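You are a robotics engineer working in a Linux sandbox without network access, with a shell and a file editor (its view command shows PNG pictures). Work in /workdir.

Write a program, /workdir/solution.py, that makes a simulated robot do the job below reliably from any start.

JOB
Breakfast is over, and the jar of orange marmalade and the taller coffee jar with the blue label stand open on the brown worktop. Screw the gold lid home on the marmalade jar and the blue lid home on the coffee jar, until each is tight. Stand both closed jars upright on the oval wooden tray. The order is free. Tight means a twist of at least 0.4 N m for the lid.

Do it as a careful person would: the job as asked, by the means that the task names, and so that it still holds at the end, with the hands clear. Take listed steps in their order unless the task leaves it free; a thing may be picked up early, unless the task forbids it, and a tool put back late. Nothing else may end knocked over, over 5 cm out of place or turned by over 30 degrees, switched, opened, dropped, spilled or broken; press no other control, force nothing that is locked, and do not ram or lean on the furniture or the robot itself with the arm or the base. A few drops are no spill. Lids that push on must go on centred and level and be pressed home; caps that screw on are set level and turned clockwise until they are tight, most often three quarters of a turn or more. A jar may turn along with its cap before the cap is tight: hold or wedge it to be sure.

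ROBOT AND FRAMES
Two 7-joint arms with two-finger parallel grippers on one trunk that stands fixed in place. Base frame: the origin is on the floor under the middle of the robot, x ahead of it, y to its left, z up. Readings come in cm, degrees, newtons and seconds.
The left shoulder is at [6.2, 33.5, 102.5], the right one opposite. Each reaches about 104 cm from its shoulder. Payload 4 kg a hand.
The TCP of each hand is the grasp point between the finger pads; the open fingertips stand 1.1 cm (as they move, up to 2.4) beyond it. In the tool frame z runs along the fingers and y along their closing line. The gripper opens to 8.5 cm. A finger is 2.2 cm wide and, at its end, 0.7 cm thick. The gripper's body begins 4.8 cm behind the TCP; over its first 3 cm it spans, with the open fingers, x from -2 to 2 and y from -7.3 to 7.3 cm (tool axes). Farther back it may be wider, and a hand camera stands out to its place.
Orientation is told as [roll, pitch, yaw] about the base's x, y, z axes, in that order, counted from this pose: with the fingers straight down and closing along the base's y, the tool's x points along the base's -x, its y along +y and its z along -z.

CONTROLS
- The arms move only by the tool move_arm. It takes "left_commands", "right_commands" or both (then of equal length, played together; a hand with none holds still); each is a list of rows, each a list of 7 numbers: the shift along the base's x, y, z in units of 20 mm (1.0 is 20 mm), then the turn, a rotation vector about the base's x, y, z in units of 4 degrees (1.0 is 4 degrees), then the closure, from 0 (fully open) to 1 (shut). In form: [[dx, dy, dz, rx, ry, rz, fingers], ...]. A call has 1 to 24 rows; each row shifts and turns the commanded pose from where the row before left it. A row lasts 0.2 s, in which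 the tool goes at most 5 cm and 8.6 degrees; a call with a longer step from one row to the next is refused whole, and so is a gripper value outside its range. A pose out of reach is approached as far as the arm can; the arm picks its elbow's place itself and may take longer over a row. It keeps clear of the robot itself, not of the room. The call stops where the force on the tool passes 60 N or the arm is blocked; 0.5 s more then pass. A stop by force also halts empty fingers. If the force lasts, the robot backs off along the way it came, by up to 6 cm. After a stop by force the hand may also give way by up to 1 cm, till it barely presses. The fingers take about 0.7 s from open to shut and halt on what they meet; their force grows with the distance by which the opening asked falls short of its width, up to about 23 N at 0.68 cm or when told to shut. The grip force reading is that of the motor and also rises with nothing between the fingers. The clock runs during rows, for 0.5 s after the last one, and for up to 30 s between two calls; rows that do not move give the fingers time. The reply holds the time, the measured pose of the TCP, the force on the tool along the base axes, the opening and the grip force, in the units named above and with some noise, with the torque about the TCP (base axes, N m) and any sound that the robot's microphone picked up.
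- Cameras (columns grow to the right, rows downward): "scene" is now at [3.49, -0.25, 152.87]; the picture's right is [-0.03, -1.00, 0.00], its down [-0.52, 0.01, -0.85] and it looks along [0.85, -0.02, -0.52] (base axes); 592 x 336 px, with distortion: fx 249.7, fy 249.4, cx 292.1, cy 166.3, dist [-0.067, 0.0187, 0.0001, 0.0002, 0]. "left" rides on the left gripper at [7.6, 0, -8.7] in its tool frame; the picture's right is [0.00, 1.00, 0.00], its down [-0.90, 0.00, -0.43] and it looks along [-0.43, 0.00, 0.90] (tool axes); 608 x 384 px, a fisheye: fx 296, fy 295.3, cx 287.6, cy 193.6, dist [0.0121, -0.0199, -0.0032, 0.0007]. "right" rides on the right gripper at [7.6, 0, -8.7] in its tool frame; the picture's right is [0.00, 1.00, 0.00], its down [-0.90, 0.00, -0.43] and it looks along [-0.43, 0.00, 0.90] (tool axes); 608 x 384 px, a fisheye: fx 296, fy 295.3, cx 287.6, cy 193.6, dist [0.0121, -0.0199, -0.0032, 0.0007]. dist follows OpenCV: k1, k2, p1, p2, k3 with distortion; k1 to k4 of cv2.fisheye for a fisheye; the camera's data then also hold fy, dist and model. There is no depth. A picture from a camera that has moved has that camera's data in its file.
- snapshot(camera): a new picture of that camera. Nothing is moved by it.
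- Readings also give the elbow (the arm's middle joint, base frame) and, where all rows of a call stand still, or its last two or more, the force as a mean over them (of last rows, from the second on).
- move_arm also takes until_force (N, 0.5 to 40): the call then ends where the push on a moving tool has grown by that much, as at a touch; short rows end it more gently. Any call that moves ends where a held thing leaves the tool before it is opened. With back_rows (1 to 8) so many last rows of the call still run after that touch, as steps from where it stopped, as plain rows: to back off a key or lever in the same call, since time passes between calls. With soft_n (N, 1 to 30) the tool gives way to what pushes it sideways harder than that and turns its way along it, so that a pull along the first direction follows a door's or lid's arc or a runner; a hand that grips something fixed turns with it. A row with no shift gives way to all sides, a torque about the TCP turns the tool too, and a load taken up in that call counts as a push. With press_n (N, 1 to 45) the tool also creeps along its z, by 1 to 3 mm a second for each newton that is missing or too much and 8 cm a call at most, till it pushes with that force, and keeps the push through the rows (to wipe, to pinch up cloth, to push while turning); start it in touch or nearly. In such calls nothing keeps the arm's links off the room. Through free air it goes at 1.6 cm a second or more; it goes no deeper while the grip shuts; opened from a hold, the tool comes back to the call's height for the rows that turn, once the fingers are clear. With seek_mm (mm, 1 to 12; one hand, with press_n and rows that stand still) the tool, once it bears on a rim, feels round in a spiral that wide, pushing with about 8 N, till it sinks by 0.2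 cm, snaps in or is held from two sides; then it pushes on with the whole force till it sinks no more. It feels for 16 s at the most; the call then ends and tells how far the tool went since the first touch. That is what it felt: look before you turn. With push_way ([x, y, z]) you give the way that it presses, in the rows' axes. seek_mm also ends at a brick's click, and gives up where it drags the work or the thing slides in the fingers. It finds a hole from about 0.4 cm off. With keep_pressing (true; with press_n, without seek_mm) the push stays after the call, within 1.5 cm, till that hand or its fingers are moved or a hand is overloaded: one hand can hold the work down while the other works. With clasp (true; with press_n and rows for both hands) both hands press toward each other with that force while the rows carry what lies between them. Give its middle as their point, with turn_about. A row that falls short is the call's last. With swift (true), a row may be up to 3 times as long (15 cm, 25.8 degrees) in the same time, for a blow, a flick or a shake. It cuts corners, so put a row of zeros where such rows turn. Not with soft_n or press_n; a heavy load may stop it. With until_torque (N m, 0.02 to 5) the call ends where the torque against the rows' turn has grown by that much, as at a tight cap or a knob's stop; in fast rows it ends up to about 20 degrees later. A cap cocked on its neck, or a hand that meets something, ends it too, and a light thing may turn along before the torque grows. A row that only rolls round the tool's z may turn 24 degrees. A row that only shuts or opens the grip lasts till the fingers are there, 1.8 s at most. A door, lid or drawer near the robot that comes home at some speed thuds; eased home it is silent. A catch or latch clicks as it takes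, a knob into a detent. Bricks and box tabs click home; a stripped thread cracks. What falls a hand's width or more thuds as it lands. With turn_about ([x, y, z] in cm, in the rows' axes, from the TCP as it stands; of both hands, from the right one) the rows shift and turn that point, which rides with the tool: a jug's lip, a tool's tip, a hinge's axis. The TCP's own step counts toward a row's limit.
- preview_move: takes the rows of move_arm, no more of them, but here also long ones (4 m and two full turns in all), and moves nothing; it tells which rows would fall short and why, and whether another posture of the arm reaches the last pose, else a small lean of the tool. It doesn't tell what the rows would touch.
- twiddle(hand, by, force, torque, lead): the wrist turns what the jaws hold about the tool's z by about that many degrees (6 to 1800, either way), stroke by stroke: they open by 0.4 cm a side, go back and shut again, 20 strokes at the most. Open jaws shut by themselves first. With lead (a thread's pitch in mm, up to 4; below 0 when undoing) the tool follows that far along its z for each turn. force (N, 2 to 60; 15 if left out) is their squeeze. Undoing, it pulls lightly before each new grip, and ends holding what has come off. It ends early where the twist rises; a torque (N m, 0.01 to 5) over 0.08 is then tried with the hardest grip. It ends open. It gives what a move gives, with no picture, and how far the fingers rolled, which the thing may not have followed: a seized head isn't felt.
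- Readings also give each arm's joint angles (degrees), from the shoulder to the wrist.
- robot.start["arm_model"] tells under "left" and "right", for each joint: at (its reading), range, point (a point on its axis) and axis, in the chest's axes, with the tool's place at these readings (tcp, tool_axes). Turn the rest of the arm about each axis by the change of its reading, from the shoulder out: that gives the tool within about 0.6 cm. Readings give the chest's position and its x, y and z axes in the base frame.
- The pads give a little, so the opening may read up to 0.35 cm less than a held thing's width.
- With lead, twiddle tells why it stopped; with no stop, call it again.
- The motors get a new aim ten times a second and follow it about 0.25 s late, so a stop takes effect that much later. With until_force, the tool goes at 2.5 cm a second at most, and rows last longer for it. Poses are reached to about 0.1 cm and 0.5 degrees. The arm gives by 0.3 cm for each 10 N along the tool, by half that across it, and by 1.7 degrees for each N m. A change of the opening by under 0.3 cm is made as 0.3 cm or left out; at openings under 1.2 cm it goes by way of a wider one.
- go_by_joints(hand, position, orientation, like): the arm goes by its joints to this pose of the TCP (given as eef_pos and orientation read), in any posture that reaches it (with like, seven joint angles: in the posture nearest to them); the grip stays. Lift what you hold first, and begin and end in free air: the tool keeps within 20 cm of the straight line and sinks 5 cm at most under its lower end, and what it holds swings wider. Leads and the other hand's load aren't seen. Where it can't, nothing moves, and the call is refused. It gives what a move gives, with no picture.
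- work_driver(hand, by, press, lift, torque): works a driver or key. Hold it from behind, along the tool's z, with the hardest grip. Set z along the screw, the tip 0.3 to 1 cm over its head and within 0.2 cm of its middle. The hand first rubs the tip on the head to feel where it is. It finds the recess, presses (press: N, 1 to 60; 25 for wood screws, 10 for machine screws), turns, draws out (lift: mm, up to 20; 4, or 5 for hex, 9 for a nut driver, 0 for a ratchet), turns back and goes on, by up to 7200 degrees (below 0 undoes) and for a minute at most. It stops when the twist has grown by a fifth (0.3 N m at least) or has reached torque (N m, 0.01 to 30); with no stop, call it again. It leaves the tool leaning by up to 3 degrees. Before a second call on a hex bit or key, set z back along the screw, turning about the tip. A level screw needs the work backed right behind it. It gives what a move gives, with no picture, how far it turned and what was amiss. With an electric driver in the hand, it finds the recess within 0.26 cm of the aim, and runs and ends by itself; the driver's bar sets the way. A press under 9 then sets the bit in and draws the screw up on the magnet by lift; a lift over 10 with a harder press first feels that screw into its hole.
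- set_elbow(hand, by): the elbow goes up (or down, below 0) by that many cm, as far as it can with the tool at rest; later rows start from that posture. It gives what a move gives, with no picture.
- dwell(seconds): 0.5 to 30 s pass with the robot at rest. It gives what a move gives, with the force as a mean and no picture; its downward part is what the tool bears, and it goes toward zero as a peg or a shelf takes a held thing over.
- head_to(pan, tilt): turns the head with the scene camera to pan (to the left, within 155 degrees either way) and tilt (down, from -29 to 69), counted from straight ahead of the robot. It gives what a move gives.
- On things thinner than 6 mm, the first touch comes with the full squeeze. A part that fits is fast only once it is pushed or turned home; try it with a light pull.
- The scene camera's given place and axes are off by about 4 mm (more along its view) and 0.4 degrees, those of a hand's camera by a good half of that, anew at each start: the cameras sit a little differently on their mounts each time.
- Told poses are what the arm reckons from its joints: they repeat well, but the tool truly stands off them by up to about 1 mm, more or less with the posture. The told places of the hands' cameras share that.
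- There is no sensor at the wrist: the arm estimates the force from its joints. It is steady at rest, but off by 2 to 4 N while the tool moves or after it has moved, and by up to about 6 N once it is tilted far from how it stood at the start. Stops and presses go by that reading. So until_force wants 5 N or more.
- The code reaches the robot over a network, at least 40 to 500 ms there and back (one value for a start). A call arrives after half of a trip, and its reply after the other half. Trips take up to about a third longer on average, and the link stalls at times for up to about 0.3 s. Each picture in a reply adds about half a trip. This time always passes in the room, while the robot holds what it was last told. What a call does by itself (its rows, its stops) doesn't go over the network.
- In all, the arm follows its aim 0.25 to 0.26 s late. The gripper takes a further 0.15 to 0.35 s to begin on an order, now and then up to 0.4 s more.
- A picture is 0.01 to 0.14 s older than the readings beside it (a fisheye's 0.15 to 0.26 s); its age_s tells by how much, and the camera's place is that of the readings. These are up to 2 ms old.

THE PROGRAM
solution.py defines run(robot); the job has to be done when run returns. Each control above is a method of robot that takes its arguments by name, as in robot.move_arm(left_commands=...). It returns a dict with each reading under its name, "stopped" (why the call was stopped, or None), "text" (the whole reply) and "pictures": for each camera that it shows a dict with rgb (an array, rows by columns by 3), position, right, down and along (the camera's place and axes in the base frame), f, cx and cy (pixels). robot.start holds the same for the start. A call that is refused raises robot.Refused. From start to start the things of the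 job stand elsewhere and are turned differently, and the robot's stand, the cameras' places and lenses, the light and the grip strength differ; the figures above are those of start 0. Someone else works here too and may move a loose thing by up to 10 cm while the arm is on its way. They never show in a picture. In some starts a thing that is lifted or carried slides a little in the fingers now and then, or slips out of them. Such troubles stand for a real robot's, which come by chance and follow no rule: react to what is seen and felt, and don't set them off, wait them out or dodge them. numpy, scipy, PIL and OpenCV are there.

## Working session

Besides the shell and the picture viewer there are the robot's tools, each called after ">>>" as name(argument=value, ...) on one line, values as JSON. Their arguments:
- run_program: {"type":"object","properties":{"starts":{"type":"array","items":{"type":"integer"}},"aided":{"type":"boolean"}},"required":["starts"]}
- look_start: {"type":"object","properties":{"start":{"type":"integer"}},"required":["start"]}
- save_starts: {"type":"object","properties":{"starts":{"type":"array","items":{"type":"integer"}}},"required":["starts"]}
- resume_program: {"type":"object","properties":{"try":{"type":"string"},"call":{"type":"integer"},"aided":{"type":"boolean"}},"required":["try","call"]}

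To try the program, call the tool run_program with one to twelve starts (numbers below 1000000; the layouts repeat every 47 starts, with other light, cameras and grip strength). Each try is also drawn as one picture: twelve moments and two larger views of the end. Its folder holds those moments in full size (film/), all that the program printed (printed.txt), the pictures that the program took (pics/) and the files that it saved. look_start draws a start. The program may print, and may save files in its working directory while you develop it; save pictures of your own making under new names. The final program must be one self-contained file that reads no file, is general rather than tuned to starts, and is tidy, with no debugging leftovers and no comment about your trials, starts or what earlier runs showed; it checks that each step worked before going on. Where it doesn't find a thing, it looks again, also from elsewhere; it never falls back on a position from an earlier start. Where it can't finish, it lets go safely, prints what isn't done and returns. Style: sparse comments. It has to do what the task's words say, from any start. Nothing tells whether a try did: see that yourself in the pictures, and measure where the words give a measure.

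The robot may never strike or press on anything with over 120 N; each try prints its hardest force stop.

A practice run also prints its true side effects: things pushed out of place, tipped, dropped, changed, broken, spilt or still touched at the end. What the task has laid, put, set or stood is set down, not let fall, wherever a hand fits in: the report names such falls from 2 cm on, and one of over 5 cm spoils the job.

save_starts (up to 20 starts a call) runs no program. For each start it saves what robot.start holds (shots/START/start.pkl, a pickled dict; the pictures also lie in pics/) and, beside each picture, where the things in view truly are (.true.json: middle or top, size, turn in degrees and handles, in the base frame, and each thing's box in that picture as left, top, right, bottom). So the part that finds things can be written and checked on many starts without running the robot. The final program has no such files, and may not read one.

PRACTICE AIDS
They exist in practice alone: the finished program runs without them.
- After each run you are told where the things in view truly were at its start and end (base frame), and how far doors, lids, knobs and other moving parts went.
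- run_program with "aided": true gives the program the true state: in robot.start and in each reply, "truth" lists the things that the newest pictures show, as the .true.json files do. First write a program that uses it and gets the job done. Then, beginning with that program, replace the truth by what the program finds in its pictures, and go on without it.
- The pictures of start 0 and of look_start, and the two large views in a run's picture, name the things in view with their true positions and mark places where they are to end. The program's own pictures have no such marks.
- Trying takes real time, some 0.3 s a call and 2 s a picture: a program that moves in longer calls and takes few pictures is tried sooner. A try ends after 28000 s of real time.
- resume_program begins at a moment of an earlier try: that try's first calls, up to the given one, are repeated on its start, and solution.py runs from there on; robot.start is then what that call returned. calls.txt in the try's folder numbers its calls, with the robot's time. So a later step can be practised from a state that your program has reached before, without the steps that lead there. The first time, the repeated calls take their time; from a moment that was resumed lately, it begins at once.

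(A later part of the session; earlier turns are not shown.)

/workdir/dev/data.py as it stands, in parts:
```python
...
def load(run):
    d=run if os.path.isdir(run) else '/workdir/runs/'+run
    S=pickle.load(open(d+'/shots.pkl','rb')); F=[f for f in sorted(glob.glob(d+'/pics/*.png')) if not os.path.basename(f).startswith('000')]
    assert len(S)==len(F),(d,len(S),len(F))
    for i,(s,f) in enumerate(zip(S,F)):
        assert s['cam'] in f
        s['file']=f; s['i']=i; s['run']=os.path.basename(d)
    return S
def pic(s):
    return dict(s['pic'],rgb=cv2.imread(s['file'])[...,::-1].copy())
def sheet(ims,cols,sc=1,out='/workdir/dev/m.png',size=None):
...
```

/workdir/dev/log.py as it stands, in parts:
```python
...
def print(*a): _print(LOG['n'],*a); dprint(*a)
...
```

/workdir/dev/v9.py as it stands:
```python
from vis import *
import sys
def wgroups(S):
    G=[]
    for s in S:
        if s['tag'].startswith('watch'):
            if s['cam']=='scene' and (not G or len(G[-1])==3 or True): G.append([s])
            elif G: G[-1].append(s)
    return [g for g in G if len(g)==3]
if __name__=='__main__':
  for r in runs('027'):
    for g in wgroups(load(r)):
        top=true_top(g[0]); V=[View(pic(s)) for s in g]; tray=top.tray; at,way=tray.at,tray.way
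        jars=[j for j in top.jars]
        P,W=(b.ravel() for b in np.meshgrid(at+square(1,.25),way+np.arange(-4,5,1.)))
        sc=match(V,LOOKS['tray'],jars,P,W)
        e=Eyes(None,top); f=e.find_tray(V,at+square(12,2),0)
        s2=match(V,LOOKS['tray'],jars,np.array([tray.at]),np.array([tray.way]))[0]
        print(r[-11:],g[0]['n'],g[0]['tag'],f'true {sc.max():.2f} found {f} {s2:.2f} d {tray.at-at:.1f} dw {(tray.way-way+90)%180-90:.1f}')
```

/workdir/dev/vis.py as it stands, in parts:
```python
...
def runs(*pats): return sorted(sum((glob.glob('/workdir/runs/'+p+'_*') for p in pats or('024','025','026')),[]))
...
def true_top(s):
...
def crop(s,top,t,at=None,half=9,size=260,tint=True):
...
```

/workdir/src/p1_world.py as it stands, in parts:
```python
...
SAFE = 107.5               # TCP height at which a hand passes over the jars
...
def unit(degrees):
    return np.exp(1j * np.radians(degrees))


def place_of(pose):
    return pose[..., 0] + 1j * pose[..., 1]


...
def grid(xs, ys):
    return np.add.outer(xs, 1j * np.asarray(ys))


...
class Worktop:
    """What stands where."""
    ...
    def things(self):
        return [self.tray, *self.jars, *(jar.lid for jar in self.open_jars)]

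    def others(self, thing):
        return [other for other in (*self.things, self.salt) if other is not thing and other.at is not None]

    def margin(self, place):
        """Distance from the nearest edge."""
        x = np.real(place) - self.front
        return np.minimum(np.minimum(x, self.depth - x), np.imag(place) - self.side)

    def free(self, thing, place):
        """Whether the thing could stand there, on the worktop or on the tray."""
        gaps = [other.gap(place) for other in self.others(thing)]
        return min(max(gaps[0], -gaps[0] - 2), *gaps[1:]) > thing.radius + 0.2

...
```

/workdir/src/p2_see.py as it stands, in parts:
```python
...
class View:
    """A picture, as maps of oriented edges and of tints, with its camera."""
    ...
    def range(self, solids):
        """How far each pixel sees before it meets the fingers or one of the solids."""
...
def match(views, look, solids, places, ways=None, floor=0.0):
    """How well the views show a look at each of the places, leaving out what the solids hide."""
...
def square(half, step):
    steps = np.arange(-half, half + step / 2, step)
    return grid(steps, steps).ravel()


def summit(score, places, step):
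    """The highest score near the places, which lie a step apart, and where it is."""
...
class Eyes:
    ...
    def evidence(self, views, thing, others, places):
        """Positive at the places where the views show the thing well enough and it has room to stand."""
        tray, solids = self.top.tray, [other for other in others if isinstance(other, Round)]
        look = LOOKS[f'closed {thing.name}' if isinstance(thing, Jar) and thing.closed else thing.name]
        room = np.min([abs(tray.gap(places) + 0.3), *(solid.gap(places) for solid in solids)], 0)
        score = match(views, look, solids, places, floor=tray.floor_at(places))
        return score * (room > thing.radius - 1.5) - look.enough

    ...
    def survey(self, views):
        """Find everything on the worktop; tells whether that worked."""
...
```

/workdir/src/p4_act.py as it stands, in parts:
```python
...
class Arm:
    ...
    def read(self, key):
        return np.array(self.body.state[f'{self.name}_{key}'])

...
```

>>> run_program(starts=[77,79,82,83,47,49,52,53,57,58,59,60])

```text
start 77: the program ran to its end; ended at 416 s after 212 calls; force stops 0; side effects: none; picture: runs/028_start77/film.png
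truly, at the start (base frame, cm): orange marmalade jar middle [90.0, -9.2, 89.9], turned 68.0 degrees; oval wooden tray middle [80.5, 13.4, 85.6], turned -93.0 degrees; coffee jar middle [77.5, -14.5, 92.9], turned -139.0 degrees; lid middle [63.0, -6.0, 85.5], turned -90.0 degrees; lid middle [62.0, -19.0, 86.1], turned -90.0 degrees
truly, at the end (base frame, cm): orange marmalade jar middle [86.7, 13.4, 90.5], turned 106.0 degrees; oval wooden tray middle [80.5, 13.4, 85.6], turned -93.0 degrees; coffee jar middle [74.5, 13.6, 93.5], turned -122.0 degrees; lid middle [74.5, 13.6, 100.7], turned -120.0 degrees; lid middle [86.7, 13.4, 95.3], turned 180.0 degrees; salt shaker middle [74.0, 38.6, 89.2], turned -90.0 degrees; sliding worktop middle [74.7, -1.1, 83.7], slid to 0.01 (shut 0.0, open 30.5); narrow seat headrest middle [104.8, 28.3, 109.1], slid to -0.0 (shut 0.0, open 6.0)
truly, parts that move: sliding worktop slides from 0 (shut) to 305 (open) mm: -0 at the start, -0 to 0.1 on the way, 0.1 at the end; narrow seat headrest slides from 0 (shut) to 60 (open) mm: -0 at the start, -0 to -0 on the way, -0 at the end; passenger headrest slides from 0 (shut) to 60 (open) mm: -0 at the start, -0 to -0 on the way, -0 at the end; plate drawer slides from 0 (shut) to 300 (open) mm: 0 at the start, 0 to 0 on the way, 0 at the end
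212 The gold lid is tight; the marmalade jar stands on the tray.
212 The blue lid is tight; the coffee jar stands on the tray.

start 79: the program ran to its end; ended at 367 s after 216 calls; force stops 0; side effects: none; picture: runs/028_start79/film.png
truly, at the start (base frame, cm): orange marmalade jar middle [94.2, -5.6, 89.9], turned 2.0 degrees; oval wooden tray middle [79.0, 15.4, 85.6], turned -90.0 degrees; coffee jar middle [88.8, -27.7, 92.9], turned -123.0 degrees; lid middle [67.0, -19.0, 86.1], turned -90.0 degrees; lid middle [68.0, -6.0, 85.5], turned -90.0 degrees
truly, at the end (base frame, cm): orange marmalade jar middle [84.6, 18.8, 90.5], turned 6.0 degrees; oval wooden tray middle [79.0, 15.4, 85.6], turned -90.0 degrees; coffee jar middle [72.0, 16.1, 93.5], turned -90.0 degrees; lid middle [72.0, 16.1, 100.7], turned -126.0 degrees; lid middle [84.6, 18.8, 95.3], turned 173.0 degrees; salt shaker middle [79.0, 40.1, 89.2], turned -90.0 degrees; sliding worktop middle [79.7, -1.1, 83.7], slid to 0.0 (shut 0.0, open 30.5)
truly, parts that move: sliding worktop slides from 0 (shut) to 305 (open) mm: 0 at the start, 0 to 0 on the way, 0 at the end; passenger headrest slides from 0 (shut) to 60 (open) mm: -0 at the start, -0 to -0 on the way, -0 at the end; narrow seat headrest slides from 0 (shut) to 60 (open) mm: -0 at the start, -0 to -0 on the way, -0 at the end; plate drawer slides from 0 (shut) to 300 (open) mm: 0 at the start, 0 to 0 on the way, 0 at the end
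216 The gold lid is tight; the marmalade jar stands on the tray.
216 The blue lid is tight; the coffee jar stands on the tray.

start 82: the program ran to its end; ended at 318 s after 188 calls; force stops 0; side effects: none; picture: runs/028_start82/film.png
truly, at the start (base frame, cm): orange marmalade jar middle [72.7, -24.9, 89.9], turned -24.0 degrees; oval wooden tray middle [74.0, 13.0, 85.6], turned -90.0 degrees; coffee jar middle [84.6, -23.9, 92.9], turned -150.0 degrees; lid middle [62.0, -19.0, 86.1], turned -90.0 degrees; lid middle [63.0, -6.0, 85.5], turned -90.0 degrees
truly, at the end (base frame, cm): orange marmalade jar middle [80.3, 13.8, 90.5], turned 20.0 degrees; oval wooden tray middle [74.0, 13.0, 85.6], turned -90.0 degrees; coffee jar middle [69.8, 12.4, 93.5], turned -132.0 degrees; lid middle [69.8, 12.4, 100.7], turned -124.0 degrees; lid middle [80.3, 13.8, 95.3], turned 158.0 degrees; salt shaker middle [62.3, 46.0, 89.2], turned -90.0 degrees; sliding worktop middle [74.7, -1.1, 83.7], slid to 0.0 (shut 0.0, open 30.5); narrow seat headrest middle [104.8, 28.3, 109.1], slid to -0.0 (shut 0.0, open 6.0)
truly, parts that move: sliding worktop slides from 0 (shut) to 305 (open) mm: 0 at the start, 0 to 0 on the way, 0 at the end; narrow seat headrest slides from 0 (shut) to 60 (open) mm: -0 at the start, -0 to -0 on the way, -0 at the end; passenger headrest slides from 0 (shut) to 60 (open) mm: -0 at the start, -0 to -0 on the way, -0 at the end; plate drawer slides from 0 (shut) to 300 (open) mm: 0 at the start, 0 to 0 on the way, 0 at the end
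188 The gold lid is tight; the marmalade jar stands on the tray.
188 The blue lid is tight; the coffee jar stands on the tray.

start 83: the program ran to its end; ended at 361 s after 214 calls; force stops 0; side effects: none; picture: runs/028_start83/film.png
truly, at the start (base frame, cm): orange marmalade jar middle [82.8, -10.5, 89.9], turned -122.0 degrees; oval wooden tray middle [79.0, 13.0, 85.6], turned -90.0 degrees; coffee jar middle [82.3, -27.9, 92.9], turned 134.0 degrees
truly, at the end (base frame, cm): orange marmalade jar middle [84.2, 13.7, 90.5], turned -104.0 degrees; oval wooden tray middle [79.0, 13.0, 85.6], turned -90.0 degrees; coffee jar middle [72.3, 13.7, 93.5], turned 162.0 degrees; lid middle [72.3, 13.7, 100.7], turned -137.0 degrees; lid middle [84.2, 13.7, 95.3], turned 151.0 degrees; salt shaker middle [79.0, 33.9, 89.2], turned -90.0 degrees; sliding worktop middle [79.7, -1.1, 83.7], slid to 0.0 (shut 0.0, open 30.5)
truly, parts that move: sliding worktop slides from 0 (shut) to 305 (open) mm: 0 at the start, 0 to 0 on the way, 0 at the end; passenger headrest slides from 0 (shut) to 60 (open) mm: -0 at the start, -0 to -0 on the way, -0 at the end; plate drawer slides from 0 (shut) to 300 (open) mm: 0 at the start, 0 to 0 on the way, 0 at the end; narrow seat headrest slides from 0 (shut) to 60 (open) mm: -0 at the start, -0 to -0 on the way, -0 at the end
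214 The gold lid is tight; the marmalade jar stands on the tray.
214 The blue lid is tight; the coffee jar stands on the tray.

start 47: the program ran to its end; ended at 454 s after 285 calls; force stops 0; side effects: none; picture: runs/028_start47/film.png
truly, at the start (base frame, cm): orange marmalade jar middle [86.3, -18.7, 89.9], turned -4.0 degrees; oval wooden tray middle [84.0, 8.0, 85.6], turned -90.0 degrees; coffee jar middle [93.9, -32.3, 92.9], turned 58.0 degrees; lid middle [72.0, -24.0, 86.1], turned -90.0 degrees
truly, at the end (base frame, cm): orange marmalade jar middle [89.9, 8.2, 90.5], turned 12.0 degrees; oval wooden tray middle [84.0, 8.0, 85.6], turned -90.0 degrees; coffee jar middle [78.2, 8.0, 93.5], turned 75.0 degrees; lid middle [78.2, 8.0, 100.7], turned -162.0 degrees; salt shaker middle [84.0, 30.0, 89.2], turned -90.0 degrees; lid middle [89.9, 8.2, 95.3], turned 134.0 degrees; sliding worktop middle [84.7, -6.1, 83.7], slid to 0.01 (shut 0.0, open 30.5)
truly, parts that move: sliding worktop slides from 0 (shut) to 305 (open) mm: 0 at the start, 0 to 0.1 on the way, 0.1 at the end; passenger headrest slides from 0 (shut) to 60 (open) mm: -0 at the start, -0 to -0 on the way, -0 at the end; plate drawer slides from 0 (shut) to 300 (open) mm: 0 at the start, 0 to 0 on the way, 0 at the end; narrow seat headrest slides from 0 (shut) to 60 (open) mm: -0 at the start, -0 to -0 on the way, -0 at the end
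285 The gold lid is tight; the marmalade jar stands on the tray.
285 The blue lid is tight; the coffee jar stands on the tray.

start 49: the program ran to its end; ended at 522 s after 284 calls; force stops 0; side effects: none; picture: runs/028_start49/film.png
truly, at the start (base frame, cm): orange marmalade jar middle [85.6, -9.8, 89.9], turned 1.0 degrees; oval wooden tray middle [77.7, 15.4, 85.6], turned 109.0 degrees; coffee jar middle [90.6, -27.8, 92.9], turned -57.0 degrees; lid middle [72.0, -19.0, 86.1], turned -90.0 degrees
truly, at the end (base frame, cm): orange marmalade jar middle [83.9, 17.3, 90.5], turned 37.0 degrees; oval wooden tray middle [77.7, 15.4, 85.6], turned 109.0 degrees; coffee jar middle [72.2, 14.2, 93.5], turned -53.0 degrees; lid middle [72.2, 14.2, 100.7], turned 148.0 degrees; lid middle [83.9, 17.3, 95.3], turned 110.0 degrees; salt shaker middle [68.2, 46.0, 89.2], turned -90.0 degrees; sliding worktop middle [84.7, -1.1, 83.7], slid to 0.0 (shut 0.0, open 30.5)
truly, parts that move: sliding worktop slides from 0 (shut) to 305 (open) mm: 0 at the start, 0 to 0 on the way, 0 at the end; passenger headrest slides from 0 (shut) to 60 (open) mm: -0 at the start, -0 to -0 on the way, -0 at the end; plate drawer slides from 0 (shut) to 300 (open) mm: 0 at the start, 0 to 0 on the way, 0 at the end; narrow seat headrest slides from 0 (shut) to 60 (open) mm: -0 at the start, -0 to -0 on the way, -0 at the end
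284 The gold lid is tight; the marmalade jar stands on the tray.
284 The blue lid is tight; the coffee jar stands on the tray.

start 52: the program ran to its end; ended at 413 s after 240 calls; force stops 0; side effects: none; picture: runs/028_start52/film.png
truly, at the start (base frame, cm): orange marmalade jar middle [95.0, -9.7, 89.9], turned -145.0 degrees; oval wooden tray middle [80.3, 16.5, 85.6], turned 74.0 degrees; coffee jar middle [85.9, -26.5, 92.9], turned 70.0 degrees; lid middle [73.0, -6.0, 85.5], turned -90.0 degrees; lid middle [72.0, -19.0, 86.1], turned -90.0 degrees
truly, at the end (base frame, cm): orange marmalade jar middle [83.8, 12.2, 90.5], turned -130.0 degrees; oval wooden tray middle [80.3, 16.5, 85.6], turned 74.0 degrees; coffee jar middle [74.6, 18.0, 93.5], turned 96.0 degrees; lid middle [74.6, 18.0, 100.7], turned -170.0 degrees; lid middle [83.8, 12.2, 95.3], turned 104.0 degrees; sliding worktop middle [84.7, -1.1, 83.7], slid to 0.0 (shut 0.0, open 30.5); salt shaker middle [92.5, 46.0, 89.2], turned -90.0 degrees
truly, parts that move: sliding worktop slides from 0 (shut) to 305 (open) mm: 0 at the start, 0 to 0 on the way, 0 at the end; passenger headrest slides from 0 (shut) to 60 (open) mm: -0 at the start, -0 to -0 on the way, -0 at the end; narrow seat headrest slides from 0 (shut) to 60 (open) mm: -0 at the start, -0 to -0 on the way, -0 at the end; plate drawer slides from 0 (shut) to 300 (open) mm: 0 at the start, 0 to 0 on the way, 0 at the end
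240 The gold lid is tight; the marmalade jar stands on the tray.
240 The blue lid is tight; the coffee jar stands on the tray.

start 53: the program ran to its end; ended at 375 s after 222 calls; force stops 0; side effects: none; picture: runs/028_start53/film.png
truly, at the start (base frame, cm): orange marmalade jar middle [83.9, -12.3, 89.9], turned -111.0 degrees; oval wooden tray middle [76.8, 18.2, 85.6], turned -80.0 degrees; coffee jar middle [72.6, -11.9, 92.9], turned -97.0 degrees; lid middle [63.0, -6.0, 85.5], turned -90.0 degrees
truly, at the end (base frame, cm): orange marmalade jar middle [82.6, 19.8, 90.5], turned -116.0 degrees; oval wooden tray middle [76.8, 18.2, 85.6], turned -80.0 degrees; coffee jar middle [72.5, 16.7, 93.5], turned -84.0 degrees; lid middle [72.5, 16.7, 100.7], turned -124.0 degrees; lid middle [82.6, 19.8, 95.3], turned 155.0 degrees; sliding worktop middle [74.7, -1.1, 83.7], slid to 0.0 (shut 0.0, open 30.5); narrow seat headrest middle [104.8, 28.3, 109.1], slid to -0.0 (shut 0.0, open 6.0); salt shaker middle [91.8, 46.0, 89.2], turned -90.0 degrees
truly, parts that move: sliding worktop slides from 0 (shut) to 305 (open) mm: -0 at the start, -0 to 0.1 on the way, 0 at the end; narrow seat headrest slides from 0 (shut) to 60 (open) mm: -0 at the start, -0 to -0 on the way, -0 at the end; passenger headrest slides from 0 (shut) to 60 (open) mm: -0 at the start, -0 to -0 on the way, -0 at the end; plate drawer slides from 0 (shut) to 300 (open) mm: 0 at the start, 0 to 0 on the way, 0 at the end; cutlery drawer slides from 0 (shut) to 300 (open) mm: 0 at the start, 0 to 0 on the way, 0 at the end
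222 The gold lid is tight; the marmalade jar stands on the tray.
222 The blue lid is tight; the coffee jar stands on the tray.

start 57: the program ran to its end; ended at 408 s after 236 calls; force stops 0; side effects: none; picture: runs/028_start57/film.png
truly, at the start (base frame, cm): orange marmalade jar middle [89.5, -14.9, 89.9], turned -123.0 degrees; oval wooden tray middle [85.0, 12.3, 85.6], turned -96.0 degrees; coffee jar middle [84.8, -26.4, 92.9], turned 157.0 degrees; lid middle [67.0, -19.0, 86.1], turned -90.0 degrees; lid middle [68.0, -6.0, 85.5], turned -90.0 degrees
truly, at the end (base frame, cm): orange marmalade jar middle [91.9, 12.7, 90.5], turned -104.0 degrees; oval wooden tray middle [85.0, 12.3, 85.6], turned -95.0 degrees; coffee jar middle [78.8, 13.0, 93.5], turned 179.0 degrees; lid middle [78.8, 13.0, 100.7], turned 160.0 degrees; salt shaker middle [79.0, 33.9, 89.2], turned -90.0 degrees; lid middle [91.9, 12.7, 95.3], turned 172.0 degrees; sliding worktop middle [79.7, -1.1, 83.7], slid to 0.01 (shut 0.0, open 30.5)
truly, parts that move: sliding worktop slides from 0 (shut) to 305 (open) mm: 0 at the start, 0 to 0.1 on the way, 0.1 at the end; passenger headrest slides from 0 (shut) to 60 (open) mm: -0 at the start, -0 to -0 on the way, -0 at the end; plate drawer slides from 0 (shut) to 300 (open) mm: 0 at the start, 0 to 0 on the way, 0 at the end; narrow seat headrest slides from 0 (shut) to 60 (open) mm: -0 at the start, -0 to -0 on the way, -0 at the end
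53 Setback: the right hand did not arrive (stopped in row 6 (right hand): the held thing left the tool; the commanded pose is now the measured one).
236 The gold lid is tight; the marmalade jar stands on the tray.
236 The blue lid is tight; the coffee jar stands on the tray.

start 58: the program ran to its end; ended at 357 s after 200 calls; force stops 0; side effects: none; picture: runs/028_start58/film.png
truly, at the start (base frame, cm): orange marmalade jar middle [84.6, -0.8, 89.9], turned 85.0 degrees; oval wooden tray middle [82.2, 16.9, 85.6], turned -89.0 degrees; coffee jar middle [94.0, -14.5, 92.9], turned 95.0 degrees; lid middle [68.0, -6.0, 85.5], turned -90.0 degrees; lid middle [67.0, -19.0, 86.1], turned -90.0 degrees
truly, at the end (base frame, cm): orange marmalade jar middle [88.8, 17.2, 90.5], turned 98.0 degrees; oval wooden tray middle [82.2, 16.9, 85.6], turned -89.0 degrees; coffee jar middle [76.8, 17.3, 93.5], turned 107.0 degrees; lid middle [76.8, 17.3, 100.7], turned -132.0 degrees; lid middle [88.8, 17.2, 95.3], turned 139.0 degrees; sliding worktop middle [79.7, -1.1, 83.7], slid to 0.01 (shut 0.0, open 30.5); salt shaker middle [79.0, 59.0, 89.2], turned -90.0 degrees
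truly, parts that move: sliding worktop slides from 0 (shut) to 305 (open) mm: 0 at the start, 0 to 0.1 on the way, 0.1 at the end; passenger headrest slides from 0 (shut) to 60 (open) mm: -0 at the start, -0 to -0 on the way, -0 at the end; narrow seat headrest slides from 0 (shut) to 60 (open) mm: -0 at the start, -0 to -0 on the way, -0 at the end; plate drawer slides from 0 (shut) to 300 (open) mm: 0 at the start, 0 to 0 on the way, 0 at the end
200 The gold lid is tight; the marmalade jar stands on the tray.
200 The blue lid is tight; the coffee jar stands on the tray.

start 59: the program ran to its end; ended at 427 s after 236 calls; force stops 0; side effects: none; picture: runs/028_start59/film.png
truly, at the start (base frame, cm): orange marmalade jar middle [95.1, -16.7, 89.9], turned 99.0 degrees; oval wooden tray middle [88.4, 7.1, 85.6], turned -175.0 degrees; coffee jar middle [83.9, -24.4, 92.9], turned 82.0 degrees; lid middle [67.0, -24.0, 86.1], turned -90.0 degrees; lid middle [68.0, -11.0, 85.5], turned -90.0 degrees
truly, at the end (base frame, cm): orange marmalade jar middle [87.4, -1.7, 90.5], turned 121.0 degrees; oval wooden tray middle [88.4, 7.1, 85.6], turned -175.0 degrees; coffee jar middle [88.7, 13.0, 93.5], turned 133.0 degrees; lid middle [88.7, 13.0, 100.7], turned 125.0 degrees; salt shaker middle [63.0, 41.0, 89.2], turned -90.0 degrees; lid middle [87.4, -1.7, 95.3], turned 173.0 degrees; sliding worktop middle [79.7, -6.0, 83.7], slid to 0.0 (shut 0.0, open 30.5); narrow seat headrest middle [109.8, 23.3, 109.1], slid to -0.0 (shut 0.0, open 6.0)
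truly, parts that move: sliding worktop slides from 0 (shut) to 305 (open) mm: 0 at the start, 0 to 0 on the way, 0 at the end; narrow seat headrest slides from 0 (shut) to 60 (open) mm: -0 at the start, -0 to -0 on the way, -0 at the end; passenger headrest slides from 0 (shut) to 60 (open) mm: -0 at the start, -0 to -0 on the way, -0 at the end; plate drawer slides from 0 (shut) to 300 (open) mm: 0 at the start, 0 to 0 on the way, 0 at the end
236 The gold lid is tight; the marmalade jar stands on the tray.
236 The blue lid is tight; the coffee jar stands on the tray.

start 60: the program ran to its end; ended at 426 s after 194 calls; force stops 0; side effects: none; picture: runs/028_start60/film.png
truly, at the start (base frame, cm): orange marmalade jar middle [77.6, -13.7, 89.9], turned 116.0 degrees; oval wooden tray middle [75.9, 15.8, 85.6], turned 1.0 degrees; coffee jar middle [78.7, -27.7, 92.9], turned 32.0 degrees
truly, at the end (base frame, cm): orange marmalade jar middle [76.4, 21.9, 90.5], turned 140.0 degrees; oval wooden tray middle [75.9, 15.8, 85.6], turned 1.0 degrees; coffee jar middle [74.8, 8.3, 93.5], turned 62.0 degrees; lid middle [76.4, 21.9, 95.3], turned 170.0 degrees; lid middle [74.8, 8.3, 100.7], turned -116.0 degrees; salt shaker middle [82.6, 46.0, 89.2], turned -90.0 degrees; sliding worktop middle [74.7, -1.1, 83.7], slid to 0.0 (shut 0.0, open 30.5); narrow seat headrest middle [104.8, 28.3, 109.1], slid to -0.0 (shut 0.0, open 6.0)
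truly, parts that move: sliding worktop slides from 0 (shut) to 305 (open) mm: 0 at the start, 0 to 0 on the way, 0 at the end; narrow seat headrest slides from 0 (shut) to 60 (open) mm: -0 at the start, -0 to -0 on the way, -0 at the end; passenger headrest slides from 0 (shut) to 60 (open) mm: -0 at the start, -0 to -0 on the way, -0 at the end; plate drawer slides from 0 (shut) to 300 (open) mm: 0 at the start, 0 to 0 on the way, 0 at the end; cutlery drawer slides from 0 (shut) to 300 (open) mm: 0 at the start, 0 to 0 on the way, 0 at the end
194 The gold lid is tight; the marmalade jar stands on the tray.
194 The blue lid is tight; the coffee jar stands on the tray.
```

```bash
cd /workdir; grep -n "" runs/028_start57/log.txt | sed -n 55,105p | cut -c1-230
```

```text
55: 43   78.2 snap scene watch<approach<close
56: 44   78.2 snap left watch<approach<close
57: 45   78.2 snap right watch<approach<close
58: 46   80.9 R move_ar arrive<move<approach | 68.10 -5.92 93.00 24.3 -0.3 F -2.0 1.7 -0.8 Tz -0.16 -0.16 w 8.52 0.1 q 29 60 22 30 -19 92 7 E 38 -16 123
59: 47   80.9 snap scene watch<approach<close
60: 48   80.9 snap left watch<approach<close
61: 49   80.9 snap right watch<approach<close
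62:    AIMEV gold lid 0.33 0.14
63:    AIM gold lid 68.00-5.84j shift 0.12
64: 50   83.1 R move_ar arrive<move<approach | 68.06 -5.93 89.11 23.8 0.4 F -1.1 -0.8 -1.8 Tz 0.13 -0.16 w 8.52 0.1 q 30 60 22 38 -19 84 8 E 38 -16 123
65: 51   85.0 R move_ar arrive<move<approach | 68.06 -5.97 86.95 24.3 -0.2 F -1.0 -0.1 -1.0 Tz 0.11 -0.18 w 8.52 0.1 q 30 61 22 39 -19 82 8 E 38 -15 123
66: 52   86.9 R move_ar grip<seize<close | 68.03 -5.91 87.03 24.3 -0.1 F -1.7 1.2 -1.3 Tz 0.05 -0.14 w 6.12 23.0 q 30 61 22 39 -19 82 8 E 38 -15 123
67: 53   89.2 R move_ar arrive<move<close | 66.32 -6.77 98.72 24.3 -0.1 F -2.0 1.0 -1.6 Tz 0.26 -0.16 w 0.0 7.2 q 28 55 21 30 -17 97 6 E 37 -17 126 stopped in row 6 (right hand): the held thing left the tool; the commanded pose is
68:Setback: the right hand did not arrive (stopped in row 6 (right hand): the held thing left the tool; the commanded pose is now the measured one).
69: 54   90.7 R move_ar grip<rest | 66.32 -6.76 98.71 24.3 -0.1 F -2.1 1.0 -1.4 Tz 0.26 -0.16 w 8.52 0.0 q 28 55 21 30 -17 97 6 E 37 -17 126
70: 55   92.1 R move_ar arrive<move<withdraw | 65.82 -6.99 103.76 24.3 -0.1 F 0.9 2.6 -2.5 Tz -0.06 -0.17 w 8.52 0.0 q 26 57 20 17 -18 108 4 E 38 -18 125
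71: 56   93.3 R move_ar arrive<move<withdraw | 63.46 -8.01 107.52 24.3 -0.1 F -0.1 1.0 -1.0 Tz -0.13 -0.25 w 8.52 0.1 q 27 51 21 22 -17 108 5 E 36 -19 129
72: 57   95.5 R move_ar arrive<move<rest | 56.99 -22.03 123.97 16.4 35.9 F -0.8 -0.9 -0.3 Tz 0.19 -0.32 w 8.52 0.0 q 31 4 24 78 -8 63 10 E 9 -32 144
73: 58   96.7 L move_ar grip<rest | 63.61 -27.06 90.79 -46.3 89.3 F 1.5 0.6 2.3 Tz 0.2 -0.34 w 8.52 0.0 q 49 66 4 88 -1 -63 -4 E 32 4 119
74: 59   98.5 L move_ar arrive<move<withdraw | 56.04 -19.13 90.94 -46.3 89.2 F -0.3 1.1 2.8 Tz 0.28 -0.05 w 8.52 0.0 q 48 62 4 111 -0 -81 -3 E 31 6 122
75: 60  100.3 L move_ar arrive<move<withdraw | 55.96 -19.09 107.50 -46.3 89.2 F 0.9 0.4 1.6 Tz 0.28 -0.15 w 8.52 0.0 q 49 38 4 113 1 -60 -3 E 24 14 135
76: 61  103.3 L move_ar arrive<move<rest | 64.93 23.07 110.06 -20.0 76.0 F 0.1 1.6 2.1 Tz 0.32 -0.35 w 8.52 0.0 q 11 17 15 127 34 -45 -24 E 18 31 143
77: 62  103.3 snap scene survey
78: 63  103.3 snap left survey
79: 64  103.3 snap right survey
80: 65  105.4 L move_ar arrive<move<survey | 60.05 7.86 109.95 -28.9 74.2 F -0.5 0.9 1.8 Tz 0.06 -0.29 w 8.52 0.1 q 30 14 11 128 17 -38 -14 E 16 28 143
81: 66  105.4 snap left survey
82: 67  107.3 L move_ar arrive<move<survey | 65.03 23.07 109.97 -20.3 75.7 F -0.5 1.3 1.9 Tz 0.25 -0.21 w 8.52 0.0 q 12 17 16 127 35 -45 -25 E 18 31 143
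83: 68  109.0 R move_ar arrive<move<survey | 67.02 -20.03 114.96 11.9 42.0 F 0.0 -2.9 0.3 Tz 0.46 -0.23 w 8.52 0.0 q 31 15 26 86 -14 39 11 E 16 -28 143
84: 69  109.0 snap right survey
85: 70  110.7 R move_ar arrive<move<survey | 56.96 -21.96 124.05 15.9 36.3 F 1.0 -1.7 0.7 Tz 0.14 -0.1 w 8.52 0.1 q 33 3 25 79 -7 62 9 E 9 -32 144
86:  SURVEY True 5 58.5 -32.166666666666664
87:    SEEN tray 85.70+12.63j ev -4.00
88:    SEEN marmalade jar 63.86-27.12j ev 0.29
89:    SEEN coffee jar 85.11-26.38j ev 0.18
90:    SEEN gold lid 68.06-5.94j ev 0.40
91:    SEEN blue lid 67.20-18.74j ev 0.94
92:    SEEN salt shaker 78.58+33.55j ev 0.29
93:  PLAN left marmalade jar [ 63.9 -27.1  90.5 -46.4  72. ] [ 63.9 -27.1  90.5 -46.4  72. ] True
94: 71  117.1 L move_ar arrive<move<approach | 56.63 -19.61 107.47 -46.1 72.3 F -1.0 1.6 2.9 Tz 0.21 -0.22 w 8.52 0.1 q 50 30 6 104 5 -27 -7 E 20 17 139
95: 72  117.1 snap scene watch<approach<hold
96: 73  117.1 snap left watch<approach<hold
97: 74  117.1 snap right watch<approach<hold
98: 75  119.7 L move_ar arrive<move<approach | 56.65 -19.54 93.87 -46.6 72.0 F 0.6 0.8 2.9 Tz 0.23 -0.36 w 8.52 0.1 q 50 46 7 109 4 -47 -8 E 26 10 132
99: 76  119.7 snap scene watch<approach<hold
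100: 77  119.7 snap left watch<approach<hold
101: 78  119.7 snap right watch<approach<hold
102:    AIMEV marmalade jar 0.29 0.10
103:    AIM marmalade jar 63.82-27.16j shift 0.05
104: 79  122.1 L move_ar arrive<move<approach | 59.86 -23.08 92.37 -46.6 71.7 F -0.9 2.2 2.1 Tz 0.14 -0.23 w 8.52 0.1 q 50 51 7 99 4 -42 -8 E 27 8 129
105: 80  125.3 L move_ar arrive<move<approach | 63.80 -27.09 90.50 -46.2 72.2 F -0.4 0.7 1.8 Tz 0.14 0.03 w 8.52 0.1 q 50 57 7 87 3 -36 -8 E 29 6 125
```

View /workdir/runs/028_start57/film.png

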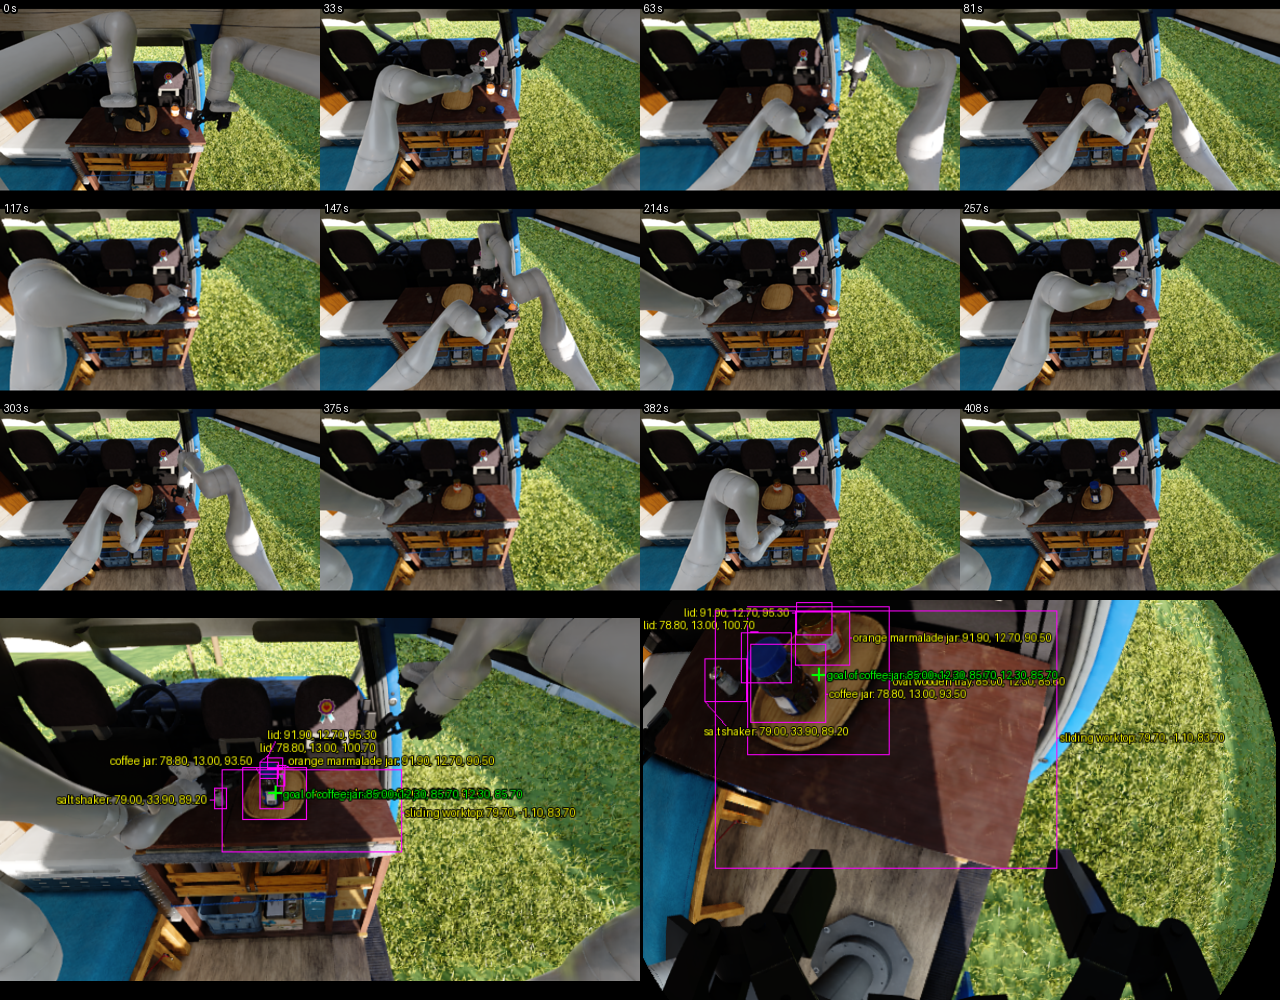

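```bash
cd /workdir; cat > dev/scan.py <<'E'
import sys,glob,re,collections,numpy as np
mins=collections.defaultdict(list)
for d in sorted(sum((glob.glob(f'/workdir/runs/{p}_*') for p in sys.argv[1:]),[])):
    at={}; plan=None; L=open(d+'/log.txt').read().split('\n'); notes=[]; pecks=[]; closed=set(); tw=[]
    for i,l in enumerate(L):
        m=re.match(r'\s+SEEN (.*?) (\S+j) (?:err \S+ )?ev (\S+)',l)
        if m:
            n,p=m[1],complex(m[2])
            if n in at and abs(at[n]-p)>1.5 and n not in plan: notes.append(f'{n} {at[n]}->{p}')
            at[n]=p
            if n!='tray': mins['survey '+n].append((float(m[3]),d[-7:]))
        if 'PLAN' in l: plan=l
        m=re.match(r'\s+AIMEV (.*?) (\S+) (\S+)$',l)
        if m: mins['aim '+m[1]].append((min(float(m[2]),float(m[3])),d[-7:]))
        m=re.match(r'\s+(AIM|PIN) (.*?) (\S+j) .*shift (\S+)$',l)
        if m: mins[f'-shift {m[1]} {m[2]}'].append((-float(m[4]),d[-7:]))
        if 'SURVEY False' in l or 'Setback' in l: notes.append(l.strip()[:70])
        if 'lower<seat' in l: pecks.append(1)
        if 'twiddle' in l: pecks.append('|')
    p=''.join(map(str,pecks)).split('|'); print(d[-11:],[len(x)-1 for x in p[:-1]],*notes)
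for k in sorted(mins): print(k,sorted(mins[k])[:3])
E
python dev/scan.py 028
```

```text
028_start47 [1, 1]
028_start49 [1, 1]
028_start52 [1, 2]
028_start53 [1, 3]
028_start57 [1, 1] Setback: the right hand did not arrive (stopped in row 6 (right hand):
028_start58 [5, 1]
028_start59 [1, 1]
028_start60 [1, 3]
028_start77 [1, 1]
028_start79 [1, 1]
028_start82 [1, 2]
028_start83 [1, 1]
-shift AIM blue lid [(-0.65, 'start83'), (-0.5, 'start82'), (-0.47, 'start57')]
-shift AIM coffee jar [(-0.69, 'start58'), (-0.63, 'start58'), (-0.61, 'start83')]
-shift AIM gold lid [(-0.45, 'start57'), (-0.45, 'start83'), (-0.41, 'start52')]
-shift AIM marmalade jar [(-0.99, 'start83'), (-0.6, 'start58'), (-0.52, 'start53')]
-shift PIN blue lid [(-0.49, 'start83'), (-0.46, 'start82'), (-0.41, 'start58')]
-shift PIN coffee jar [(-0.94, 'start58'), (-0.48, 'start53'), (-0.48, 'start60')]
-shift PIN gold lid [(-0.73, 'start57'), (-0.64, 'start83'), (-0.51, 'start82')]
-shift PIN marmalade jar [(-0.68, 'start58'), (-0.25, 'start53'), (-0.22, 'start57')]
aim blue lid [(0.5, 'start52'), (0.51, 'start49'), (0.55, 'start47')]
aim coffee jar [(0.06, 'start52'), (0.07, 'start52'), (0.08, 'start82')]
aim gold lid [(0.14, 'start57'), (0.16, 'start57'), (0.32, 'start49')]
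aim marmalade jar [(0.1, 'start57'), (0.11, 'start83'), (0.13, 'start79')]
survey blue lid [(0.64, 'start83'), (0.64, 'start83'), (0.64, 'start83')]
survey coffee jar [(0.04, 'start52'), (0.05, 'start52'), (0.05, 'start83')]
survey gold lid [(0.4, 'start57'), (0.42, 'start57'), (0.45, 'start59')]
survey marmalade jar [(0.05, 'start82'), (0.07, 'start58'), (0.08, 'start82')]
survey salt shaker [(-0.02, 'start79'), (0.02, 'start60'), (0.02, 'start60')]
```

```bash
cd /workdir; cat > dev/v11.py <<'E'
from v9 import *
import collections
rng=np.random.default_rng(0); T=collections.defaultdict(list); F=collections.defaultdict(list)
for r in runs(*sys.argv[1:]):
    S=load(r)
    if r.split('/')[-1]>='027': G=[g for g in wgroups(S) if 'approach' in g[0]['tag']]; pairs=list(zip(G[::2],G[1::2]))
    else: continue
    for a,b in pairs:
        st=b[0]['state']; hand='right' if st['right_eef_pos'][2]<SAFE-2 and st['right_grip_width']>8 else 'left'; i=1+(hand=='right')
        top=true_top(b[0])
        if not b[0]['known']:
            for t in top.things: t.at=b[0]['at'][t.name]
            top.tray.way=0
        if any(t.at is None for t in top.things): continue
        p=place_of(np.array(st[hand+'_eef_pos'])); 
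        c=[t for t in top.things[1:] if isinstance(t,Lid)==(Rotation.from_euler('xyz',st[hand+'_orientation'],degrees=True).as_matrix()[2,2]>.6)]
        z=-Rotation.from_euler('xyz',st[hand+'_orientation'],degrees=True).as_matrix()[:,2]; t=min(c,key=lambda t:abs(t.at-p-t.look_back*place_of(z)))
        V=[View(pic(a[i])),View(pic(b[i]))]; e=Eyes(None,top); O=top.others(t); name='closed '*getattr(t,'closed',False)+t.name
        def val(at):
            best,place=summit(lambda q:e.evidence(V,t,O,q),at+square(2.4,.4),.4)
            return min(best,e.evidence(V[-1:],t,O,place+square(.4,.1)).max()),place
        T[name].append(val(t.at)[0])
        for k in range(6):
            q=t.at+rng.uniform(4,10)*unit(rng.uniform(0,360))
            if top.margin(q)>t.radius and top.free(t,q):
                v,pl=val(q)
                if abs(pl-q)<1.3: F[name].append(v)
                else: F[name].append(-1)
for k in T: print(k,len(T[k]),np.round(np.sort(T[k])[:5],2),len(F[k]),np.round(np.sort(F[k])[-5:],2))
E
cd dev; time python v11.py 027 028
```

```text
Traceback (most recent call last):
  File "/workdir/dev/v11.py", line 25, in <module>
    if top.margin(q)>t.radius and top.free(t,q):
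       ~~~~~~~~~~^^^
  File "<string>", line 162, in margin
TypeError: unsupported operand type(s) for -: 'float' and 'NoneType'

real	0m0.465s
user	0m0.553s
sys	0m0.061s
```

```bash
cd /workdir/dev; sed -i 's/if top.margin(q)>t.radius and top.free(t,q):/if top.free(t,q):/' v11.py; time python v11.py 027 028
```

```text
marmalade jar 19 [0.12 0.15 0.17 0.18 0.18] 98 [-0.24 -0.21 -0.19 -0.1  -0.05]
gold lid 22 [0.17 0.19 0.32 0.34 0.36] 103 [-0.62 -0.6  -0.58 -0.55 -0.54]
closed marmalade jar 17 [0.14 0.15 0.15 0.16 0.18] 74 [-0.26 -0.25 -0.24 -0.21 -0.1 ]
coffee jar 22 [0.05 0.07 0.1  0.11 0.11] 119 [-0.13 -0.13 -0.13 -0.11 -0.07]
blue lid 24 [0.54 0.55 0.57 0.59 0.59] 124 [-0.61 -0.61 -0.6  -0.59 -0.5 ]
closed coffee jar 16 [0.09 0.09 0.1  0.1  0.11] 80 [-1.   -1.   -0.37 -0.27 -0.22]
real	0m34.952s
user	0m34.654s
sys	0m0.440s
```

```bash
cd /workdir; for n in "coffee jar" "marmalade jar" "gold lid"; do for d in runs/027_* runs/028_*; do grep -m1 "SEEN $n" $d/log.txt | awk '{printf "%s ", $NF}'; done; echo; done; grep -h "SEEN coffee" runs/028_*/log.txt | awk '{print $NF}' | sort -n | head -20 | tr '\n' ' '; echo; grep -h "SEEN marm" runs/028_*/log.txt | awk '{print $NF}' | sort -n | head -20 | tr '\n' ' '; grep -B3 -A3 "SEEN coffee.*ev 0.0[45]" runs/028_start52/log.txt | head -30
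```

```text
0.11 0.20 0.25 0.27 0.15 0.25 0.08 0.27 0.21 0.08 0.13 0.18 0.28 0.29 0.14 0.11 
0.33 0.43 0.26 0.30 0.39 0.40 0.37 0.32 0.35 0.34 0.29 0.39 0.31 0.44 0.33 0.22 
0.72 0.55 0.57 0.74 0.97 0.95 0.80 0.79 0.42 0.58 0.75 0.80 0.74 0.94 0.70 0.70 
0.04 0.05 0.05 0.05 0.06 0.06 0.06 0.07 0.07 0.07 0.08 0.08 0.08 0.09 0.09 0.09 0.11 0.11 0.11 0.12 
0.05 0.07 0.08 0.09 0.11 0.11 0.12 0.12 0.12 0.13 0.13 0.14 0.15 0.15 0.15 0.15 0.16 0.18 0.18 0.19   SURVEY True 3 63.666666666666664 -32.25
    SEEN tray 80.67+16.95j ev 163.00
    SEEN marmalade jar 72.26-23.74j ev 0.44
    SEEN coffee jar 86.13-26.18j ev 0.05
    SEEN blue lid 71.30-14.67j ev 0.89
    SEEN salt shaker 92.20+46.12j ev 0.23
  PLAN left marmalade jar [ 72.3 -23.7  90.5 -24.9  72. ] [ 83.7  12.4  91.1 -15.2  72. ] False
--
  SURVEY True 3 63.666666666666664 -32.25
    SEEN tray 80.67+16.95j ev 163.00
    SEEN marmalade jar 83.81+12.47j ev 0.21
    SEEN coffee jar 86.13-26.18j ev 0.04
    SEEN blue lid 71.30-14.67j ev 0.95
    SEEN salt shaker 92.20+46.12j ev 0.25
  PLAN left coffee jar [ 86.1 -26.2  91.2 -28.7  77. ] [ 69.2 -26.8  91.2 -35.7  77. ] True
```

```bash
cd /workdir/dev; cat > v12.py <<'E'
from vis import *
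for r in runs(*sys.argv[1:]):
    S=load(r); g=[]
    for s in S:
        if not s['tag'].startswith('survey'): break
        g.append(s)
    V=[View(pic(s)) for s in g]; top=Worktop(); e=Eyes(None,top); ok=e.survey(V)
    P=top.front+1j*top.side+grid(np.arange(1,top.depth,.7),np.arange(1,72,.7)).ravel(); out=[]
    for t in top.jars:
        O=[o for o in top.others(t) if o is not top.salt]
        sc=lambda q:e.evidence(V,t,O,q)
        a=summit(sc,t.at+square(1.4,.7),.7)[0]; b,pl=summit(lambda q:np.where(abs(q-t.at)>4,sc(q),-1),P,.7); out.append(f'{a:.2f} {b:.2f} d {abs(pl-t.at):4.1f} gap {a-b:.2f}')
    print(r[-11:],len(V),ok,' | '.join(out),flush=True)
E
time python v12.py 027 028
```

```text
027_start48 5 True 0.33 -0.10 d 20.6 gap 0.42 | 0.11 -0.07 d 38.1 gap 0.18
027_start50 5 True 0.43 -0.10 d  8.0 gap 0.53 | 0.20 -0.12 d 48.0 gap 0.31
027_start55 5 True 0.26 -0.14 d 26.2 gap 0.40 | 0.25 -0.08 d 31.5 gap 0.34
027_start75 5 True 0.30 -0.13 d 28.6 gap 0.43 | 0.27 -0.12 d 55.2 gap 0.40
028_start47 5 True 0.39 -0.05 d 21.3 gap 0.45 | 0.15 -0.09 d 40.8 gap 0.24
028_start49 5 True 0.40 -0.13 d 24.8 gap 0.53 | 0.25 -0.12 d 14.7 gap 0.38
028_start52 5 True 0.37 -0.10 d 37.6 gap 0.48 | 0.08 -0.12 d 43.3 gap 0.20
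028_start53 5 True 0.32 -0.09 d 58.6 gap 0.41 | 0.27 -0.05 d 23.6 gap 0.32
028_start57 5 True 0.35 -0.13 d 29.1 gap 0.48 | 0.21 -0.08 d 37.0 gap 0.29
028_start58 5 True 0.34 -0.09 d 19.4 gap 0.43 | 0.08 -0.07 d 35.1 gap 0.15
028_start59 5 True 0.29 -0.13 d 19.5 gap 0.42 | 0.13 -0.12 d 22.4 gap 0.25
028_start60 5 True 0.39 -0.08 d 19.3 gap 0.47 | 0.18 -0.09 d 33.8 gap 0.27
028_start77 5 True 0.32 -0.12 d 28.6 gap 0.44 | 0.28 -0.08 d 24.4 gap 0.36
028_start79 5 True 0.44 -0.12 d 30.3 gap 0.56 | 0.29 -0.08 d 43.2 gap 0.36
028_start82 5 True 0.33 -0.13 d 33.4 gap 0.47 | 0.14 -0.09 d 38.8 gap 0.23
028_start83 5 True 0.22 -0.07 d 22.8 gap 0.29 | 0.11 -0.05 d 38.6 gap 0.16
real	0m57.142s
user	1m2.054s
sys	0m2.396s
```

```bash
cd /workdir/dev; cat > v13.py <<'E'
from vis import *
ims=[]
for r in ('028_start52','028_start58','028_start83','028_start79'):
    S=load(r); g=[]
    for s in S:
        if not s['tag'].startswith('survey'): break
        g.append(s)
    V=[View(pic(s)) for s in g]; top=Worktop(); e=Eyes(None,top); ok=e.survey(V); t=top.jars[1]
    for s,v in zip(g,V):
        im=crop(s,top,t,half=12,tint=False)[0]; ims.append((im[0],im[1]+f' {e.evidence([v],t,top.others(t),t.at+square(.6,.2)).max():.2f}'))
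sheet(ims,5,1,size=(250,250))
E
python v13.py
```

```text
(no output)
```

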